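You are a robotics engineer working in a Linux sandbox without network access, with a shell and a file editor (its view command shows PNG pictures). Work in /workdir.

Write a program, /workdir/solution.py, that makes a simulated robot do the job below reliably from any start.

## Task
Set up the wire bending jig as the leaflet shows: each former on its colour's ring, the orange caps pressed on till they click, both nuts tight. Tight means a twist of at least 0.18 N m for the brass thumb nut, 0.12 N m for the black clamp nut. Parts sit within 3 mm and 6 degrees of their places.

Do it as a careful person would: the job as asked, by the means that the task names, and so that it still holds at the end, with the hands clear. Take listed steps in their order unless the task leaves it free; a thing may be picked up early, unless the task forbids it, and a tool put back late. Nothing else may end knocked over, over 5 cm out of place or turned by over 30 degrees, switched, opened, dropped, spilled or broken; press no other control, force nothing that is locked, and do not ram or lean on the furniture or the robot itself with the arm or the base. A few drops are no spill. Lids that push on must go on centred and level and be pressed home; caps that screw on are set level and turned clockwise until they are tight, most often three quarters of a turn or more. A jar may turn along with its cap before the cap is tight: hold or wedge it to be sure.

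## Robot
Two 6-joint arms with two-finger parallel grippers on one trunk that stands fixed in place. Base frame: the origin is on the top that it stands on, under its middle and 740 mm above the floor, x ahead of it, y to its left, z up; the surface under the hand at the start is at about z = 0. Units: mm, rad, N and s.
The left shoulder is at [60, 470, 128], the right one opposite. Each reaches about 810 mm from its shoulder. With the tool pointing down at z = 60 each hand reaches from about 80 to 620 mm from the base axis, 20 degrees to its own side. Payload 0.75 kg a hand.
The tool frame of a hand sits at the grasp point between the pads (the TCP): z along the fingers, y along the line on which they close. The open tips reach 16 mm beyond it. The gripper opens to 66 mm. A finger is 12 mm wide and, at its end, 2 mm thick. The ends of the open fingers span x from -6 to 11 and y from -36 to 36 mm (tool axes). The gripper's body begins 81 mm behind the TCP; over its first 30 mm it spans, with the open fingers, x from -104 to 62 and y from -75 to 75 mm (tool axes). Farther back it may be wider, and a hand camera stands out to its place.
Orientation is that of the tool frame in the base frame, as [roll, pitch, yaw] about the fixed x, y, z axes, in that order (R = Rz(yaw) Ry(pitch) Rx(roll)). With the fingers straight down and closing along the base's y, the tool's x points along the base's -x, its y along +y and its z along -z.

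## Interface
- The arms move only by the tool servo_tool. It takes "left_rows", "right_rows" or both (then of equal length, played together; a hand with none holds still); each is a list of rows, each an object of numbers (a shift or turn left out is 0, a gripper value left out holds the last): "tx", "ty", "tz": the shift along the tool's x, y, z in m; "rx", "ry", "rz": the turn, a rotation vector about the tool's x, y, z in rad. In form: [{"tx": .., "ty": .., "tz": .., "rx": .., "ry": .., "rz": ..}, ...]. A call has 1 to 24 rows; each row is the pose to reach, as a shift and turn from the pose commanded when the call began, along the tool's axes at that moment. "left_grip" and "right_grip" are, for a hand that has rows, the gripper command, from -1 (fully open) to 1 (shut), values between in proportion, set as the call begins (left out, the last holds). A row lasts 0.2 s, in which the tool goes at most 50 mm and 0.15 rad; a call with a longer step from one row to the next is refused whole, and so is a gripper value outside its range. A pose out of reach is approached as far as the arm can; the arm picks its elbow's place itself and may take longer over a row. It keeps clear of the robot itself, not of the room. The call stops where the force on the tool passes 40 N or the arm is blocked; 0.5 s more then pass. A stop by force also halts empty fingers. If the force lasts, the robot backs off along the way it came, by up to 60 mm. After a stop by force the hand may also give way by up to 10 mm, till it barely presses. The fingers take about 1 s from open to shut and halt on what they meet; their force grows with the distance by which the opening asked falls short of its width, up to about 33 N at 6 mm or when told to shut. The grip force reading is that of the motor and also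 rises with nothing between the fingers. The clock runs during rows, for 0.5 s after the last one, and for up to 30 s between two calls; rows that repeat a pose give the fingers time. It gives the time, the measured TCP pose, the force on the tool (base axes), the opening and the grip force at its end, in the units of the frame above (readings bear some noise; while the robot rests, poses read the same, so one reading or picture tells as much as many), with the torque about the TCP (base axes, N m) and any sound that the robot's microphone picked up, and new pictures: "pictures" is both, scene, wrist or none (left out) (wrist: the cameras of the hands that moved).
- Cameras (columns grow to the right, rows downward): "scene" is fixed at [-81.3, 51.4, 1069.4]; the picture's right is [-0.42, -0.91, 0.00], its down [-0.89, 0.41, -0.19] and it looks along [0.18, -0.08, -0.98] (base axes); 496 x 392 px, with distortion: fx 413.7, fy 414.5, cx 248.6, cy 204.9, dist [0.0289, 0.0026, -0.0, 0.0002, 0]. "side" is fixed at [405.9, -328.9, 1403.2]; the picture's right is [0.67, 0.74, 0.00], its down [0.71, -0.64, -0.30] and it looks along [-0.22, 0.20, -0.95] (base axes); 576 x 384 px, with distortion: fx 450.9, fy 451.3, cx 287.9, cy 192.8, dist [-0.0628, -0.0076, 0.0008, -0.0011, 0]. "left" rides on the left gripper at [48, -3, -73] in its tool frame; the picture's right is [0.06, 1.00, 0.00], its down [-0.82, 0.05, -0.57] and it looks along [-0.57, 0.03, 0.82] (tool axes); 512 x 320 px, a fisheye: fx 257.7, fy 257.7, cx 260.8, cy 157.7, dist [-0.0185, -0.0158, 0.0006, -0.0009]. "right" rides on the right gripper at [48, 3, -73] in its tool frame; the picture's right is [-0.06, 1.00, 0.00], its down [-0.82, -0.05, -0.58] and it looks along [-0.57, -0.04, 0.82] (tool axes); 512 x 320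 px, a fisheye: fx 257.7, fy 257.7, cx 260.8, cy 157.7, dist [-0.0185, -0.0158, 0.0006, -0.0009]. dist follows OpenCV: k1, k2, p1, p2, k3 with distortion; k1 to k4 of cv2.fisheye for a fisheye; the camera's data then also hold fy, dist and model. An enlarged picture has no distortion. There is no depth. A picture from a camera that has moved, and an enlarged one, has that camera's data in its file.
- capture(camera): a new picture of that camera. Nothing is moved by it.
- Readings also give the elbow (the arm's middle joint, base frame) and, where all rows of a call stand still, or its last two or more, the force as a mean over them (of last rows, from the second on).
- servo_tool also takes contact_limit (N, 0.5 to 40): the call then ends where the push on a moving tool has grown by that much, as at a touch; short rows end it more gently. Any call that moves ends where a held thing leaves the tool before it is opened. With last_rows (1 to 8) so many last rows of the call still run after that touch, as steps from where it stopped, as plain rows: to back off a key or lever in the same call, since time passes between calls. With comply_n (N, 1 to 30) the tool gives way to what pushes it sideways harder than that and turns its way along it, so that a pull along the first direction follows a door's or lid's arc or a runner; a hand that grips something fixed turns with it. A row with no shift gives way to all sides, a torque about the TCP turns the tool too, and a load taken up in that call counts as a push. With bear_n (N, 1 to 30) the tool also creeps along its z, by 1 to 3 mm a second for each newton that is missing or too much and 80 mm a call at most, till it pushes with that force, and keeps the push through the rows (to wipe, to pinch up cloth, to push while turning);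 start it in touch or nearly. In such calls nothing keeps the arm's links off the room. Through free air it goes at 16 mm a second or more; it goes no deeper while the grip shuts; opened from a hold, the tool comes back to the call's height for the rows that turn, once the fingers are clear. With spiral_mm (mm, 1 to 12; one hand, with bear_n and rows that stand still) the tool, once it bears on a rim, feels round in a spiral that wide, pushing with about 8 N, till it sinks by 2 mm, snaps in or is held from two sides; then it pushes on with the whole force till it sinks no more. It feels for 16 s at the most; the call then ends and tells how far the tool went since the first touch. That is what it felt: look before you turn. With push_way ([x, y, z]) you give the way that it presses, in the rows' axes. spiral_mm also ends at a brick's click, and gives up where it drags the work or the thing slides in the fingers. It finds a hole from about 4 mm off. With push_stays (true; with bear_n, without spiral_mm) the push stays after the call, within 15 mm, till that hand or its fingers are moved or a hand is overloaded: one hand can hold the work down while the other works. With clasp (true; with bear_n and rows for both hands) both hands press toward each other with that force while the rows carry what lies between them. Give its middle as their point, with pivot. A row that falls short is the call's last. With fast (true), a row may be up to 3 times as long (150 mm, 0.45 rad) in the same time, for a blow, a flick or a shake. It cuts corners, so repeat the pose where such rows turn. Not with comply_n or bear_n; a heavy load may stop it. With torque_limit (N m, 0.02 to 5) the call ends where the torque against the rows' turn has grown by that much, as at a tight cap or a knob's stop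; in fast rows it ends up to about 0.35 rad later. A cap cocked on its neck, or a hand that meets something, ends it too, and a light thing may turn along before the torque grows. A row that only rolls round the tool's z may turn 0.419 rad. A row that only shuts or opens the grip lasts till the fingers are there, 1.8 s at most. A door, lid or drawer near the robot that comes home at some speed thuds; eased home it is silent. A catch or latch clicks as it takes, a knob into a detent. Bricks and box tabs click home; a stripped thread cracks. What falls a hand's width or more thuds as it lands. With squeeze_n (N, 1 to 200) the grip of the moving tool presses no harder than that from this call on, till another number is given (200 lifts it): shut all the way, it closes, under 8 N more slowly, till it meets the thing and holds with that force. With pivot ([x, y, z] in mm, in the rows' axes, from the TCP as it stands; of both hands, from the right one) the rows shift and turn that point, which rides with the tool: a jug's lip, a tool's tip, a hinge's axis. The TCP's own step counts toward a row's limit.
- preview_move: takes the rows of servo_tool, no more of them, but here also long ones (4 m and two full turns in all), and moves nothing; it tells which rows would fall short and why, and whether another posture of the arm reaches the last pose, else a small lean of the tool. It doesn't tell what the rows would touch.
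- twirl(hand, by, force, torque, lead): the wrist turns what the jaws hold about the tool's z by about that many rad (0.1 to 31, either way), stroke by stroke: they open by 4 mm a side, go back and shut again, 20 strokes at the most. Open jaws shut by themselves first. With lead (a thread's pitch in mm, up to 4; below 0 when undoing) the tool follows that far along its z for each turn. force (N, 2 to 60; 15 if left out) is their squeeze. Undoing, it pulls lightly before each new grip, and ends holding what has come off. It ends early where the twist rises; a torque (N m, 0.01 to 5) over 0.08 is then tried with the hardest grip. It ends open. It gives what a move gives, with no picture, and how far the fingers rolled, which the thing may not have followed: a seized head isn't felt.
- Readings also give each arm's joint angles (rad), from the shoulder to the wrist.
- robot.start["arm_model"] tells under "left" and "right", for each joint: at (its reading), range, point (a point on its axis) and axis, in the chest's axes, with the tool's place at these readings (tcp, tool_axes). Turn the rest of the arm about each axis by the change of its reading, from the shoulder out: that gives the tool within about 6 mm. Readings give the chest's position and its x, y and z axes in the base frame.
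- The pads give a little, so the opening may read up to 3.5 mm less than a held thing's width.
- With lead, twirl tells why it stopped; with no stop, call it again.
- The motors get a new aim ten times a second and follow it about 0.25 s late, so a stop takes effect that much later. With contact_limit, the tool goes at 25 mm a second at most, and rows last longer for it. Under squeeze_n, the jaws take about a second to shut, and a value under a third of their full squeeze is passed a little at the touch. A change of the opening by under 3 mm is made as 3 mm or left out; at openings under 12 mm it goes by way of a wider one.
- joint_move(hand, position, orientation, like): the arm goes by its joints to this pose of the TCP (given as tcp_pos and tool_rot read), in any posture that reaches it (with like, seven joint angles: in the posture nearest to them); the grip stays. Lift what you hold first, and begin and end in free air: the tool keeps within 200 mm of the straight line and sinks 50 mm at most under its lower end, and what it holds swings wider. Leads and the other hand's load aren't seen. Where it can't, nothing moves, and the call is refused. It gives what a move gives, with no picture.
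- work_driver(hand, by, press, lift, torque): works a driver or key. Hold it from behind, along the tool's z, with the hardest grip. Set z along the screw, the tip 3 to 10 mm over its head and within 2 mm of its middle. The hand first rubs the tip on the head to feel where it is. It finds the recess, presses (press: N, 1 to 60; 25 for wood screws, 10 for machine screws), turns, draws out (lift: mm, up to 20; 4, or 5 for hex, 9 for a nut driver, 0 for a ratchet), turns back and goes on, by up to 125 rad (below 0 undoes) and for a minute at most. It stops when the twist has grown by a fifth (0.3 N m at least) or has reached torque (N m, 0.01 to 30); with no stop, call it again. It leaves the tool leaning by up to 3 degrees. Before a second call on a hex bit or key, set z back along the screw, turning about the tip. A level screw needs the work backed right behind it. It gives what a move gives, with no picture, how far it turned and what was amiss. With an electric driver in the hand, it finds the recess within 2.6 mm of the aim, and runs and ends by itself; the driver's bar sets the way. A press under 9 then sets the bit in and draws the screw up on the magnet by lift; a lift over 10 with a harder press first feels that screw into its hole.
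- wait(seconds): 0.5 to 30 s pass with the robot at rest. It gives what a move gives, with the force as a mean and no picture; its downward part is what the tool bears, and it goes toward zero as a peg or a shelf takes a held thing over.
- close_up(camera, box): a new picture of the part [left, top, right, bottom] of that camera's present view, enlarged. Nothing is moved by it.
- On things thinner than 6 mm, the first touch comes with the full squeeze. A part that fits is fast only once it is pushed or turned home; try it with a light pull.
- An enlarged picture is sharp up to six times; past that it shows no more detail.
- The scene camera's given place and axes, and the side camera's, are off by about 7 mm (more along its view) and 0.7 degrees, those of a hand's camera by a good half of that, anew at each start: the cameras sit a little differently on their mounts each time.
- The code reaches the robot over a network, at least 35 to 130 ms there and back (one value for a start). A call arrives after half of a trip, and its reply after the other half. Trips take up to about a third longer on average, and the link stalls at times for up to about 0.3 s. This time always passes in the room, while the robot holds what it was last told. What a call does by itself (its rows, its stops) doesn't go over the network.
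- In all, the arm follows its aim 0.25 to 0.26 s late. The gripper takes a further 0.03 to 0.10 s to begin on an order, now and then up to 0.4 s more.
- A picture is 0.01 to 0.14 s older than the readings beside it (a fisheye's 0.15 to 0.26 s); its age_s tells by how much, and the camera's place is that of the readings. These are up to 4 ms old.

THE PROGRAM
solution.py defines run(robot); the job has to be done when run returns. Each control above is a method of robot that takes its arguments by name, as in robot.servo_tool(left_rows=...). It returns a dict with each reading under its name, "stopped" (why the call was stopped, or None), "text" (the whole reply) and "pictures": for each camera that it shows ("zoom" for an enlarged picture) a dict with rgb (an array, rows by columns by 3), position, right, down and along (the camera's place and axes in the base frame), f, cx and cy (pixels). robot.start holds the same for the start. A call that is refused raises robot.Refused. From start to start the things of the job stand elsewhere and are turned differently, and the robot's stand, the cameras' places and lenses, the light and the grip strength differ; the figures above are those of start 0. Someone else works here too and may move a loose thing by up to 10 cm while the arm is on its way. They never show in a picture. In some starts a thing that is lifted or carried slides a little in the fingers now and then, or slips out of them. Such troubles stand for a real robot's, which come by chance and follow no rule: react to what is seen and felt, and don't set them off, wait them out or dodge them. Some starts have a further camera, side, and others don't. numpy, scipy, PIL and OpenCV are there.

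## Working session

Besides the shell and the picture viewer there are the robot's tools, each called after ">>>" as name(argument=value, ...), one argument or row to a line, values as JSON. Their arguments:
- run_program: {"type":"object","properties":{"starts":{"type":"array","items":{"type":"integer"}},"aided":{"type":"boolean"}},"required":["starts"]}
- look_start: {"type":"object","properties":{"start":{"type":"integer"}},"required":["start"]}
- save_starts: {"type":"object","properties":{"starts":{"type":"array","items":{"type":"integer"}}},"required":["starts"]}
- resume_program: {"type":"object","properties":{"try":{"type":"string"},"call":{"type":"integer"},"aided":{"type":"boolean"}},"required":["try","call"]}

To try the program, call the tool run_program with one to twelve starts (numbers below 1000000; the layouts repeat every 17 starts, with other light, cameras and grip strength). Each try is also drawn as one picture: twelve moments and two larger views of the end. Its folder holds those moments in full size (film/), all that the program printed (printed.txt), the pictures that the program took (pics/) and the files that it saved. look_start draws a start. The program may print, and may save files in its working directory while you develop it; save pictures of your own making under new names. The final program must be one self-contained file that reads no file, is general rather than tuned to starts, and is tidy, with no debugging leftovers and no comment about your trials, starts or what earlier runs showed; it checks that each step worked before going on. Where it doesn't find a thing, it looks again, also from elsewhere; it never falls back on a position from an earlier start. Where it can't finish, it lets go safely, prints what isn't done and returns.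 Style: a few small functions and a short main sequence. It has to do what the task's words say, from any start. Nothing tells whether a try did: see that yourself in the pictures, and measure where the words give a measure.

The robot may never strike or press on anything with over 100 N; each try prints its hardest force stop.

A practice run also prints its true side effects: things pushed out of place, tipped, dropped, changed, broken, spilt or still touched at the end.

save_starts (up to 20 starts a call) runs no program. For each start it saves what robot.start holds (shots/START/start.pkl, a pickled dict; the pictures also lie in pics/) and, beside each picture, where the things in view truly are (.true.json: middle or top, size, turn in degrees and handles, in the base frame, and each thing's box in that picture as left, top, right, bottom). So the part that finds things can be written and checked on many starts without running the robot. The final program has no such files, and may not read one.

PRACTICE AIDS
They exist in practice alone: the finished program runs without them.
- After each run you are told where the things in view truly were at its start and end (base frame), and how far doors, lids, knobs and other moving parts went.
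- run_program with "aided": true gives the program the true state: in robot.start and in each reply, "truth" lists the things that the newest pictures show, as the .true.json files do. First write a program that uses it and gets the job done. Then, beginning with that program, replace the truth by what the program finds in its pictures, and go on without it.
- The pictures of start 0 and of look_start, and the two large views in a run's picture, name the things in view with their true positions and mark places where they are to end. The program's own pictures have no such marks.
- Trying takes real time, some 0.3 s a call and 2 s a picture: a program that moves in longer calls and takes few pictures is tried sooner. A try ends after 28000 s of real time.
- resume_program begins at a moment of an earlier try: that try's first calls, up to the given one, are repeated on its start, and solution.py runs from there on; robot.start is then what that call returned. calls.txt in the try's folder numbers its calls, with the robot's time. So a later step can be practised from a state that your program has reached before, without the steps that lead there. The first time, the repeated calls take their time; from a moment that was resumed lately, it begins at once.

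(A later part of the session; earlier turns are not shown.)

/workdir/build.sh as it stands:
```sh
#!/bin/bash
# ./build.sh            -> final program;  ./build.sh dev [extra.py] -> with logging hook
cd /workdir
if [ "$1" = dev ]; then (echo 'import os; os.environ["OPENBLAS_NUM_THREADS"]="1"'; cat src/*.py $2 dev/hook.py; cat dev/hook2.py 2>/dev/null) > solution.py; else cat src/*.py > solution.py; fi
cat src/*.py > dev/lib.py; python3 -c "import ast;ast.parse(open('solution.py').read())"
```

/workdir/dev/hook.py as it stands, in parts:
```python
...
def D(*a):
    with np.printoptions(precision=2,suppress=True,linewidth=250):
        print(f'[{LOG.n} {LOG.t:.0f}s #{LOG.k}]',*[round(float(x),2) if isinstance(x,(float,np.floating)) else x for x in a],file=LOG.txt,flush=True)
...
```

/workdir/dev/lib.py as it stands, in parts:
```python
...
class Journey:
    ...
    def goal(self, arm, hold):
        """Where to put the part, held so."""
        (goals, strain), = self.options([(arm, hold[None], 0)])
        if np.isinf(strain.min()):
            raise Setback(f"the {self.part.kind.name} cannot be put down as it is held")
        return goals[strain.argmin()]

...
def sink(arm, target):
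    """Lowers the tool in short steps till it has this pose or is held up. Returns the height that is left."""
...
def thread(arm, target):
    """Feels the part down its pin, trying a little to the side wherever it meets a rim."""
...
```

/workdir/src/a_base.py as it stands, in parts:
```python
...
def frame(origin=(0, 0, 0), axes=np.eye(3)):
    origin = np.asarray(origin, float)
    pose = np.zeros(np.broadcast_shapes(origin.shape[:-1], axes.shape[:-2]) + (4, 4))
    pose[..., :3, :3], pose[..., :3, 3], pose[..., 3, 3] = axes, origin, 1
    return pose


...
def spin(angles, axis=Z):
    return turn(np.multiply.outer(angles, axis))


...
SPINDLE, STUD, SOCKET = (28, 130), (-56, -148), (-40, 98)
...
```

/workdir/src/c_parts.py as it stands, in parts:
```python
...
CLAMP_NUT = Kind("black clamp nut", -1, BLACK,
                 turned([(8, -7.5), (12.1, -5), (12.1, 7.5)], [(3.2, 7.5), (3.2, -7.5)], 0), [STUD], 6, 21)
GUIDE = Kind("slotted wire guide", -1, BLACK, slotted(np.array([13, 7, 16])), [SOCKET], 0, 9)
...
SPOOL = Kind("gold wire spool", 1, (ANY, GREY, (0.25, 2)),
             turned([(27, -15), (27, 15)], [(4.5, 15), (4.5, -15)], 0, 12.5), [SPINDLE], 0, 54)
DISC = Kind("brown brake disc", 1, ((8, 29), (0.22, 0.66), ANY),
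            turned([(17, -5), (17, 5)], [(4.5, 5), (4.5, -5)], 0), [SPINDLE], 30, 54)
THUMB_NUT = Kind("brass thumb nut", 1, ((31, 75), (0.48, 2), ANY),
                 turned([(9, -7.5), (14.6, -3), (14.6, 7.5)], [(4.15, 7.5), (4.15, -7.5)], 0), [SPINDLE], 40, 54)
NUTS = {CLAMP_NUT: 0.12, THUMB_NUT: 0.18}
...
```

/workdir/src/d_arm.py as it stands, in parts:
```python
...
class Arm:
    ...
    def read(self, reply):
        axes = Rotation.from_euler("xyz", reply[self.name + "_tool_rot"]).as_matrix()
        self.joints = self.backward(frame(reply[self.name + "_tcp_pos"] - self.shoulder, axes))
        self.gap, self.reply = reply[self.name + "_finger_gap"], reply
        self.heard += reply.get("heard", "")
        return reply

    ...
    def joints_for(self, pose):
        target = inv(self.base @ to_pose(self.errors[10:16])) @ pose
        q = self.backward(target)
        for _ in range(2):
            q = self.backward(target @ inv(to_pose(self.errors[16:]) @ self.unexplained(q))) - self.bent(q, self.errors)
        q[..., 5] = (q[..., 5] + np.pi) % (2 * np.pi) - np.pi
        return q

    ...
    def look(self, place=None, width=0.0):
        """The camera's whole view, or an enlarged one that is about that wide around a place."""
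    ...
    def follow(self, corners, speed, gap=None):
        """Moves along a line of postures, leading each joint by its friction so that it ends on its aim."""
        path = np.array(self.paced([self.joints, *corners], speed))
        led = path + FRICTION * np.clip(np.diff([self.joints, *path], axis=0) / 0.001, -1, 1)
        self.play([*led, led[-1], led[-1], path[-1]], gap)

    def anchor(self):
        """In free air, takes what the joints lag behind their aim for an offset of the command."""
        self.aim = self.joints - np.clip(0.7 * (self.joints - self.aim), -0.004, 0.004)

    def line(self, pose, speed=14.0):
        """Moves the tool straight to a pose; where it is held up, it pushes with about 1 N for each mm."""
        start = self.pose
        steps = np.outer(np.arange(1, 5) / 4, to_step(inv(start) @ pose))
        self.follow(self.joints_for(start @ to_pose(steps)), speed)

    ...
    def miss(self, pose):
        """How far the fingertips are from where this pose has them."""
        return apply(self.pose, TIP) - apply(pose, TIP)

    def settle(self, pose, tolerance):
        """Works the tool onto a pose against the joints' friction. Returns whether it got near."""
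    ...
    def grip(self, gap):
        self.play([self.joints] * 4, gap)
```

```bash
cd /workdir; cat dev/hook.py dev/hook2.py dev/logs.py dev/vw.py; ls runs; cat runs/012_start0/dev.txt | cut -c1-260 | tail -40; ls runs/012_start0
```

```text
# ---- dev hook
import pickle as _pk, time as _t, traceback as _tb, os as _os
cv2.setNumThreads(1)
class _Log:
    def __init__(s,robot):
        s.robot=robot; s.start=robot.start; s.Refused=robot.Refused; s.n=0; s.t=0; s.truth=robot.start.get('truth'); s.f=open('log.pkl','wb'); s.txt=open('dev.txt','w'); s.tag=''; s.k=0
        s.put('start',{a:b for a,b in robot.start.items() if a!='pictures'})
    def put(s,kind,d): _pk.dump((kind,s.n,s.tag,d),s.f); s.f.flush()
    def __getattr__(s,n):
        def f(**k):
            r=getattr(s.robot,n)(**k); s.n+=1; s.t=r.get('t',s.t)
            if r.get('truth') and r['pictures']: s.truth=r['truth']
            s.put('call',(n,k,{a:b for a,b in r.items() if a!='pictures'}))
            ex=[l for l in r['text'].split('\n') if not l.startswith(('left_','right_','chest','t:','left joints','right joints','hardest','stops so')) and 'times; it has' not in l and l.strip()]
            if (ex and n not in('capture','close_up')) or r['stopped']: D('  >>',n,r['stopped'],ex)
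            return r
        return f
def D(*a):
    with np.printoptions(precision=2,suppress=True,linewidth=250):
        print(f'[{LOG.n} {LOG.t:.0f}s #{LOG.k}]',*[round(float(x),2) if isinstance(x,(float,np.floating)) else x for x in a],file=LOG.txt,flush=True)
_look=Arm.look
def _lk(self,place=None,width=0.):
    s=_look(self,place,width); LOG.k+=1
    LOG.put('shot',dict(k=LOG.k,data={**s.data,'rgb':cv2.imencode('.png',s.data['rgb'],[cv2.IMWRITE_PNG_COMPRESSION,1])[1]},tool=s.tool,mount=s.mount,gap=s.gap,white=self.white,arm=self.name,place=place,truth=LOG.truth))
    return s
Arm.look=_lk
_tp=track_plate
def track_plate(shot,*a,**k):
    b=shot.tool; r=_tp(shot,*a,**k); D('plate',None if r is None else np.sqrt(np.trace(r[:3,:3])),to_step(inv(b)@shot.tool)*[1,1,1,57,57,57]); LOG.put('tracked',(LOG.k,shot.pose)); return r
_fm=fit_mount
def fit_mount(shots):
    m=_fm(shots); D('mount',None if m is None else to_step(inv(shots[0].mount)@m)*[1,1,1,57,57,57]); return m
_run=run
def run(robot):
    global LOG
    LOG=_Log(robot); t0=_t.time()
    try: _run(LOG)
    except Exception: D(_tb.format_exc()); print('CRASH',_tb.format_exc()[-400:])
    print('real',round(_t.time()-t0),'cpu',round(_t.process_time()),'pics',LOG.k)
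def S(p): return to_step(p)*[1,1,1,57.3,57.3,57.3]
def TRUE(part):
    if not LOG.truth: return D('part',part.kind.name,part.place,round(np.degrees(angle(part.pose[:3,2],Z))),part.score)
    C=np.array([t['centre'] for t in LOG.truth if 'plate' in t['name']][0])*[1,1,0]
    t=min(LOG.truth,key=lambda t:norm(t['centre']-C-part.place)+999*(t['name']!=part.kind.name))
    D('part',part.kind.name,part.place,round(np.degrees(angle(part.pose[:3,2],Z))),part.score,'TRUE',*((t['centre']-C,t.get('tilt',0)) if t['name']==part.kind.name else ()))
_sv=survey
def survey(bench,places):
    _sv(bench,places); D('survey',[(p.kind.name[:6],*p.place[:2].round().astype(int).tolist(),round(float(p.score),2)) for p in bench.parts if not p.placed],'hints',[(p.kind.name[:6],*p.place[:2].round().astype(int).tolist(),round(float(p.score),2)) for p in bench.hints])
_lc=locate
def locate(kind,shots,place,grounds):
    r=_lc(kind,shots,place,grounds); LOG.put('located',(LOG.k,len(shots),kind.name,place,grounds,r))
    if r[1]<.33: D('locate',kind.name,r[0][:3,3],r[1])
    return r
import pickle,sys,cv2,numpy as np
sys.path.insert(0,'/workdir/dev')
import lib
def stream(run):
    with open(f'/workdir/runs/{run}/log.pkl','rb') as f:
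        while True:
            try: yield pickle.load(f)
            except (EOFError,pickle.UnpicklingError): return
def mk(d):
    data={**d['data'],'rgb':cv2.imdecode(d['data']['rgb'],1)}
    s=lib.Shot(data,d['tool'],d['mount'],d['gap'],d['white']); s.k=d['k']; s.arm=d['arm']; s.place=d['place']; s.truth=d['truth']; s.tag=d['tag']; s.n=d['n']
    if 'tracked' in d: s.pose=d['tracked']
    return s
def raw(run):
    out={};start=None
    for kind,n,tag,d in stream(run):
        if kind=='start': start=d
        if kind=='shot': d['tag']=tag; d['n']=n; out[d['k']]=d
        if kind=='tracked' and d[0] in out: out[d[0]]['tracked']=d[1]
    return start,out
def shots(run,pred=lambda d:True):
    start,out=raw(run)
    return start,[mk(d) for d in out.values() if pred(d)]
def centre(start):
    C=np.array([t['centre'] for t in start['truth'] if 'plate' in t['name']][0],float); C[2]=0; return C
SET=(1,2,5,7,8,9,11,12,13,15,16,21)
def sset(n,pred=lambda d:True):
    st,rw,arms=pickle.load(open(f'/workdir/dev/set/{n}.pkl','rb')); st['arms']=arms
    return st,[mk(d) for d in rw.values() if pred(d)]
def offline_bench(n):
    st,sh=sset(n,lambda d:d['tag'] in('survey','cal') and d['place'] is None and (d['tag']=='survey' or 'tracked' in d))
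    arms=[]
    for nm in('left','right'): a=lib.Arm.__new__(lib.Arm); a.__dict__=st['arms'][nm]; arms.append(a)
    b=lib.Bench(arms,lib.fixtures(arms))
    L=lib.spot_off_table([s for s in sh if s.tag=='cal'],(110,-320),(290,320),0,(10,210))
    b.fixed.append((L@lib.frame([-10,0,0])@lib.turn(.5*lib.Y)@lib.frame([100,0,150]),np.array([100,212,160]),0)); b.L=L
    S=[s for s in sh if s.tag=='survey']
    for a in arms: b.mats[a.side]=(lib.spot_off_table([s for s in S if s.arm==a.name],(-120,340*a.side-160),(200,340*a.side+160),10,lib.MAT_HALF),np.array([*lib.MAT_HALF,10]),0)
    return st,S,b
import sys; sys.path.insert(0,'/workdir/dev')
from logs import *; from show import grid
run=sys.argv[1]; ks=[int(a) for a in sys.argv[2].split(',')]
st,sh=shots(run,lambda d:d['k'] in ks)
ims=[]
for s in sh:
    im=np.uint8(np.clip(s.rgb,0,1)**float(sys.argv[3] if len(sys.argv)>3 else 1)*255).copy()
    if im.shape[0]!=512: im=np.pad(im,((96,96),(0,0),(0,0)))
    cv2.putText(im,str(s.k),(5,25),0,.8,(255,255,0),2); ims.append(im)
n=len(ims); c=min(n,3 if n<=6 else 4); grid(ims,c,(1400//c if c>2 else 512,)*2)
002_start4
004_start0
004_start4
004_start7
005_start4
005_start5
006_start5
006_start9
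007_start0
007_start4
008_start1
008_start11
008_start12
008_start13
008_start15
008_start16
008_start2
008_start21
008_start5
008_start7
008_start8
008_start9
009_start0
009_start3
010_start0
011_start0
012_start0
012_start3
012_start6
[179 397s #64] ===== brass thumb nut
[183 404s #66] part brass thumb nut [146.21 254.67   7.58] 1 0.45 TRUE [146. 254.   8.] 0
[185 406s #66]   >> preview_move None ['every row is in reach']
[185 406s #66] grasp 0 left strain 0.38 lean 0.53 slant 0.0 own 183.34
[187 410s #67] pregrasp 0.4 [-0.52 -0.95 -0.08]
[189 413s #67] gripped 28.3 29.2 [ 0.93  0.19 -0.08 -0.13 -0.01 -0.15]
[191 415s #68] hold 0.19 [-0.54  0.03 -0.35] slid 0.2 [-0.37  0.04 -0.37] 2.12
[191 415s #68] goal [ 28.  130.   63.1] [0. 0. 1.] lean 0.0 strain 0.25
[194 422s #69] hold 0.12 [-0.05 -0.    0.35] slid 0.15 [-0.02 -0.01  0.63] 2.4
[195 422s #70] plate 0.53 [ 0.24 -0.16 -0.25 -0.17 -0.06  0.02]
[201 432s #70] hover [ 0.02  0.27 -0.4 ] 5
[202 434s #70]   sink [ 0.03  0.2  12.13] [-0.4, -0.2, -0.3] 28.3
[203 435s #70]   sink [-0.17  0.28  7.74] [-1.8, 2.8, -2.0] 28.3
[204 437s #70]   sink [-0.17  0.28  7.74] [-3.3, 3.3, 6.2] 28.3
[207 508s #71]   >> twirl None ['fingers rolled: 3.543', 'strokes: 5']
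[207 508s #71] twirled [  2.9   -1.46 -11.71] 65.8 [-1.11  0.46  1.59  0.16  1.09  3.06] [-0.1, 0.04, -0.04]
[208 508s #72] nut at [ -0.08   0.11 -13.13] 0.06
[209 588s #72]   >> twirl None ['fingers rolled: 0.035', 'strokes: 3']
[209 588s #72] twirled [  2.81  -2.59 -27.82] 66.1 [-1.12  0.5   1.59  0.17  1.07  3.06] [-0.16, -0.02, 0.14]
[210 588s #73] nut at [ -0.05  -0.25 -30.8 ] 0.04
[211 656s #73]   >> twirl None ['fingers rolled: 0.14', 'strokes: 3']
[211 656s #73] twirled [  8.97  -2.11 -42.46] 65.5 [-1.11  0.53  1.59  0.2   1.04  3.05] [-0.08, 0.19, 0.04]
[212 656s #74] nut at [  0.02  -0.06 -43.22] 0.01
[213 682s #74]   >> twirl the force on the tool changed by as much as was asked; the commanded pose is now the measured one ['stopped: the force on the tool changed by as much as was asked; the commanded pose is now the measured one', 'fingers rolled: 0.0', 's
[213 682s #74] twirled [ -2.08 -10.36 -19.46] 66.1 [-1.16  0.51  1.54  0.22  1.14  3.05] [-0.13, -0.13, 0.03]
[214 682s #75] nut at [  0.54   0.29 -16.82] 0.06
[215 692s #75]   >> twirl the jaws are shut, and hold nothing ['fingers rolled: 0.0', 'strokes: 0', 'stopped: the jaws are shut, and hold nothing']
[215 692s #75] twirled [ -0.83 -10.   -17.49] 39.5 [-1.15  0.51  1.53  0.22  1.15  3.06] [-0.04, 0.01, 0.05]
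[216 692s #76] nut at [  0.35   0.14 -17.49] 0.07
[217 694s #76]   >> twirl the jaws are shut, and hold nothing ['fingers rolled: 0.0', 'strokes: 0', 'stopped: the jaws are shut, and hold nothing']
[217 694s #76] twirled [ -0.5  -10.49 -17.39] 39.2 [-1.15  0.51  1.53  0.22  1.14  3.06] [0.01, 0.12, 0.02]
[218 694s #77] nut at [ -0.16  -0.02 -17.22] 0.08
[219 696s #77]   >> twirl the jaws are shut, and hold nothing ['fingers rolled: 0.0', 'strokes: 0', 'stopped: the jaws are shut, and hold nothing']
[219 696s #77] twirled [ -0.13 -11.28 -17.54] 38.6 [-1.15  0.51  1.53  0.22  1.14  3.06] [-0.01, 0.13, 0.01]
[220 696s #78] nut at [ -0.37  -0.24 -17.21] 0.08
[221 698s #78]   >> twirl the jaws are shut, and hold nothing ['fingers rolled: 0.0', 'strokes: 0', 'stopped: the jaws are shut, and hold nothing']
[221 698s #78] twirled [  0.11 -11.54 -17.36] 38.4 [-1.15  0.51  1.53  0.21  1.14  3.06] [-0.29, 0.24, -0.11]
[222 698s #79] nut at [  0.04   0.04 -17.22] 0.09
[225 702s #80] after 0.43 [-0.91  0.33  6.97]
[225 702s #80] part brass thumb nut [ 28.  130.   63.1] 0 0.45 TRUE [ 28. 130.  70.] 0
calls.txt
dev.txt
film
film.png
log.pkl
pics
printed.txt
solution.py
```

```bash
cd /workdir; python3 - <<'E'
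import re
p='src/c_parts.py'; s=open(p).read()
s=s.replace("[STUD], 6, 21)","[STUD], 10, 21)").replace("[SPINDLE], 40, 54)","[SPINDLE], 47, 54)")
open(p,'w').write(s)
E
cat > dev/x.py <<'E'
ORDER=[CLAMP_NUT,SPOOL,DISC,THUMB_NUT]
def screw(arm, part, hold):
    kind=part.kind; goal=part.pose
    def at(a,dz=0): return frame(dz*Z)@goal@spin(-a)@hold
    h=arm.miss(goal@hold)[2]
    a0=-2.85-arm.joints[5]
    arm.follow(arm.joints_for(np.array([at(a,h+3) for a in np.linspace(0,a0,12)])),14)
    arm.anchor()
    # deliberately off
    off=frame([2.2,0,0])
    arm.line(off@at(a0,h)); arm.settle(off@at(a0,h),0.45)
    hh=sink(arm,off@at(a0)); D('OFFSET rest',hh)
    arm.line(off@at(a0,h)); arm.anchor(); arm.line(at(a0,h)); arm.settle(at(a0,h),0.45)
    thread(arm,at(a0))
    a=a0
    for stroke in range(2):
        high=0
        for a in a0+np.arange(1,29)*0.2:
            arm.follow(arm.joints_for(np.array([at(a,-2.5)])),14)
            D('roll',round(a-a0,2),'lag',(arm.aim-arm.joints)*1000,'M',arm.reply[arm.name+'_moment'][2],'F',arm.reply[arm.name+'_ft_force'],'gap',arm.gap,arm.miss(at(a)))
            high+= (arm.aim-arm.joints)[5]>0.012
            if high>6: break
        arm.look(goal[:3,3],70)
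        if high>6: break
        arm.grip(arm.gap+10)
        arm.follow(arm.joints_for(np.array([at(b) for b in np.linspace(a,a0,12)])),14); arm.anchor(); arm.settle(at(a0),0.6)
        arm.grip(0)
E
./build.sh dev dev/x.py
```

```text
(no output)
```

>>> run_program(
  starts=[0,6,10,7],
  aided=true,
)

```text
start 0: the program ran to its end; ended at 603 s after 363 calls; force stops 0; side effects: none; picture: runs/013_start0/film.png
truly, at the start (base frame, mm): wire jig plate middle [230.0, -5.0, 35.0], turned -90.0 degrees; gold wire spool middle [370.0, 379.0, 22.0], turned -62.0 degrees; brown brake disc middle [296.0, 397.0, 15.0], turned -146.0 degrees; steel roller middle [234.0, 417.0, 12.0], turned 124.0 degrees; steel roller middle [167.0, 393.0, 7.0], turned 76.0 degrees; steel roller middle [262.0, 245.0, 17.0], turned -90.0 degrees; red former middle [347.0, -226.0, 20.0], turned 59.0 degrees; yellow former middle [381.0, -357.0, 10.0], turned 42.0 degrees; green former middle [341.0, -288.0, 20.0], turned -15.0 degrees; blue former middle [217.0, -427.0, 15.0], turned -29.0 degrees; purple former middle [320.0, -338.0, 20.0], turned -136.0 degrees; slotted wire guide middle [209.0, -282.0, 26.0], turned 2.0 degrees; brass thumb nut middle [376.0, 249.0, 8.0], turned 53.0 degrees; orange axle cap middle [376.0, 191.0, 8.0], turned 57.0 degrees; orange axle cap middle [316.0, 207.0, 18.0], turned -76.0 degrees; orange axle cap middle [210.0, 245.0, 18.0], turned -90.0 degrees
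truly, at the end (base frame, mm): wire jig plate middle [230.0, -5.0, 35.0], turned -90.0 degrees; gold wire spool middle [259.0, 124.0, 31.0], turned -52.0 degrees; brown brake disc middle [258.0, 125.0, 51.0], turned 136.0 degrees; steel roller middle [263.0, 494.0, 7.0], turned 141.0 degrees; steel roller middle [167.0, 393.0, 7.0], turned 76.0 degrees; steel roller middle [262.0, 245.0, 17.0], turned -90.0 degrees; red former middle [347.0, -226.0, 20.0], turned 59.0 degrees; yellow former middle [381.0, -357.0, 10.0], turned 42.0 degrees; green former middle [341.0, -288.0, 20.0], turned -15.0 degrees; blue former middle [217.0, -427.0, 15.0], turned -29.0 degrees; purple former middle [320.0, -338.0, 20.0], turned -136.0 degrees; slotted wire guide middle [209.0, -282.0, 26.0], turned 2.0 degrees; brass thumb nut middle [258.0, 125.0, 69.0], turned 48.0 degrees; orange axle cap middle [376.0, 191.0, 8.0], turned 57.0 degrees; orange axle cap middle [316.0, 207.0, 18.0], turned -76.0 degrees; orange axle cap middle [210.0, 245.0, 18.0], turned -90.0 degrees
real 504 cpu 20 pics 72

start 6: the program ran to its end; ended at 628 s after 381 calls; force stops 0; side effects: none; picture: runs/013_start6/film.png
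truly, at the start (base frame, mm): wire jig plate middle [330.0, -5.0, 35.0], turned -90.0 degrees; gold wire spool middle [443.0, 365.0, 25.0], turned 114.0 degrees; brown brake disc middle [472.0, 226.0, 11.0], turned -109.0 degrees; steel roller middle [287.0, 417.0, 12.0], turned 47.0 degrees; steel roller middle [468.0, 279.0, 13.0], turned -177.0 degrees; steel roller middle [362.0, 245.0, 17.0], turned -90.0 degrees; red former middle [408.0, -253.0, 20.0], turned -94.0 degrees; yellow former middle [299.0, -417.0, 17.0], turned 166.0 degrees; green former middle [399.0, -405.0, 20.0], turned -119.0 degrees; blue former middle [453.0, -428.0, 10.0], turned 135.0 degrees; purple former middle [474.0, -257.0, 10.0], turned -1.0 degrees; slotted wire guide middle [297.0, -273.0, 26.0], turned -4.0 degrees; brass thumb nut middle [420.0, 237.0, 18.0], turned -90.0 degrees; orange axle cap middle [384.0, 421.0, 8.0], turned 24.0 degrees; orange axle cap middle [339.0, 422.0, 8.0], turned 88.0 degrees; orange axle cap middle [310.0, 245.0, 18.0], turned -90.0 degrees
truly, at the end (base frame, mm): wire jig plate middle [330.0, -5.0, 35.0], turned -90.0 degrees; gold wire spool middle [359.0, 125.0, 31.0], turned 24.0 degrees; brown brake disc middle [359.0, 125.0, 51.0], turned 132.0 degrees; steel roller middle [287.0, 417.0, 12.0], turned 47.0 degrees; steel roller middle [468.0, 279.0, 13.0], turned -177.0 degrees; steel roller middle [362.0, 245.0, 17.0], turned -90.0 degrees; red former middle [408.0, -253.0, 20.0], turned -94.0 degrees; yellow former middle [299.0, -417.0, 17.0], turned 166.0 degrees; green former middle [399.0, -405.0, 20.0], turned -119.0 degrees; blue former middle [453.0, -428.0, 10.0], turned 135.0 degrees; purple former middle [474.0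, -257.0, 10.0], turned -1.0 degrees; slotted wire guide middle [297.0, -273.0, 26.0], turned -4.0 degrees; brass thumb nut middle [358.0, 125.0, 69.0], turned -157.0 degrees; orange axle cap middle [384.0, 421.0, 8.0], turned 24.0 degrees; orange axle cap middle [339.0, 422.0, 8.0], turned 88.0 degrees; orange axle cap middle [310.0, 245.0, 18.0], turned -90.0 degrees
real 517 cpu 21 pics 72

start 10: the program ran to its end; ended at 656 s after 381 calls; force stops 0; side effects: none; picture: runs/013_start10/film.png
truly, at the start (base frame, mm): wire jig plate middle [330.0, -105.0, 35.0], turned -90.0 degrees; gold wire spool middle [307.0, 330.0, 21.0], turned -120.0 degrees; brown brake disc middle [465.0, 299.0, 12.0], turned 81.0 degrees; steel roller middle [469.0, 163.0, 7.0], turned 125.0 degrees; steel roller middle [356.0, 212.0, 17.0], turned -92.0 degrees; steel roller middle [469.0, 235.0, 7.0], turned -122.0 degrees; red former middle [424.0, -346.0, 20.0], turned -93.0 degrees; yellow former middle [429.0, -483.0, 20.0], turned 114.0 degrees; green former middle [481.0, -372.0, 10.0], turned -122.0 degrees; blue former middle [328.0, -515.0, 15.0], turned -123.0 degrees; purple former middle [471.0, -431.0, 10.0], turned 60.0 degrees; slotted wire guide middle [283.0, -532.0, 16.0], turned 141.0 degrees; brass thumb nut middle [432.0, 111.0, 18.0], turned -141.0 degrees; orange axle cap middle [416.0, 320.0, 8.0], turned -22.0 degrees; orange axle cap middle [414.0, 268.0, 18.0], turned 56.0 degrees; orange axle cap middle [302.0, 154.0, 18.0], turned -92.0 degrees
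truly, at the end (base frame, mm): wire jig plate middle [330.0, -105.0, 35.0], turned -90.0 degrees; gold wire spool middle [358.0, 26.0, 31.0], turned 107.0 degrees; brown brake disc middle [358.0, 26.0, 51.0], turned -86.0 degrees; steel roller middle [469.0, 163.0, 7.0], turned 125.0 degrees; steel roller middle [356.0, 212.0, 17.0], turned -92.0 degrees; steel roller middle [469.0, 235.0, 7.0], turned -122.0 degrees; red former middle [424.0, -346.0, 20.0], turned -93.0 degrees; yellow former middle [429.0, -483.0, 20.0], turned 114.0 degrees; green former middle [481.0, -372.0, 10.0], turned -122.0 degrees; blue former middle [328.0, -515.0, 15.0], turned -123.0 degrees; purple former middle [471.0, -431.0, 10.0], turned 60.0 degrees; slotted wire guide middle [283.0, -532.0, 16.0], turned 141.0 degrees; brass thumb nut middle [358.0, 25.0, 69.0], turned 168.0 degrees; orange axle cap middle [416.0, 320.0, 8.0], turned -22.0 degrees; orange axle cap middle [414.0, 268.0, 18.0], turned 56.0 degrees; orange axle cap middle [302.0, 154.0, 18.0], turned -92.0 degrees
real 547 cpu 23 pics 77

start 7: the program ran to its end; ended at 703 s after 409 calls; force stops 0; side effects: none; picture: runs/013_start7/film.png
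truly, at the start (base frame, mm): wire jig plate middle [230.0, -105.0, 35.0], turned -90.0 degrees; gold wire spool middle [318.0, 263.0, 25.0], turned -90.0 degrees; brown brake disc middle [378.0, 191.0, 5.0], turned 8.0 degrees; steel roller middle [252.0, 303.0, 17.0], turned -142.0 degrees; steel roller middle [375.0, 283.0, 7.0], turned 117.0 degrees; steel roller middle [262.0, 145.0, 17.0], turned -90.0 degrees; red former middle [366.0, -328.0, 18.0], turned 159.0 degrees; yellow former middle [377.0, -420.0, 15.0], turned 129.0 degrees; green former middle [371.0, -480.0, 16.0], turned 75.0 degrees; blue former middle [258.0, -350.0, 20.0], turned -90.0 degrees; purple former middle [317.0, -490.0, 20.0], turned -1.0 degrees; slotted wire guide middle [210.0, -380.0, 26.0], turned 0.0 degrees; brass thumb nut middle [367.0, 130.0, 14.0], turned -25.0 degrees; orange axle cap middle [209.0, 294.0, 18.0], turned -44.0 degrees; orange axle cap middle [166.0, 320.0, 8.0], turned 31.0 degrees; orange axle cap middle [210.0, 145.0, 18.0], turned -90.0 degrees
truly, at the end (base frame, mm): wire jig plate middle [230.0, -105.0, 35.0], turned -90.0 degrees; gold wire spool middle [259.0, 25.0, 31.0], turned 110.0 degrees; brown brake disc middle [258.0, 25.0, 51.0], turned 36.0 degrees; steel roller middle [252.0, 303.0, 17.0], turned -142.0 degrees; steel roller middle [375.0, 283.0, 7.0], turned 117.0 degrees; steel roller middle [262.0, 145.0, 17.0], turned -90.0 degrees; red former middle [366.0, -328.0, 18.0], turned 159.0 degrees; yellow former middle [377.0, -420.0, 15.0], turned 129.0 degrees; green former middle [371.0, -480.0, 16.0], turned 75.0 degrees; blue former middle [258.0, -350.0, 20.0], turned -90.0 degrees; purple former middle [317.0, -490.0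, 20.0], turned -1.0 degrees; slotted wire guide middle [210.0, -380.0, 26.0], turned 0.0 degrees; brass thumb nut middle [258.0, 25.0, 69.0], turned 131.0 degrees; orange axle cap middle [209.0, 294.0, 18.0], turned -44.0 degrees; orange axle cap middle [166.0, 320.0, 8.0], turned 31.0 degrees; orange axle cap middle [210.0, 145.0, 18.0], turned -90.0 degrees
real 586 cpu 25 pics 81
```

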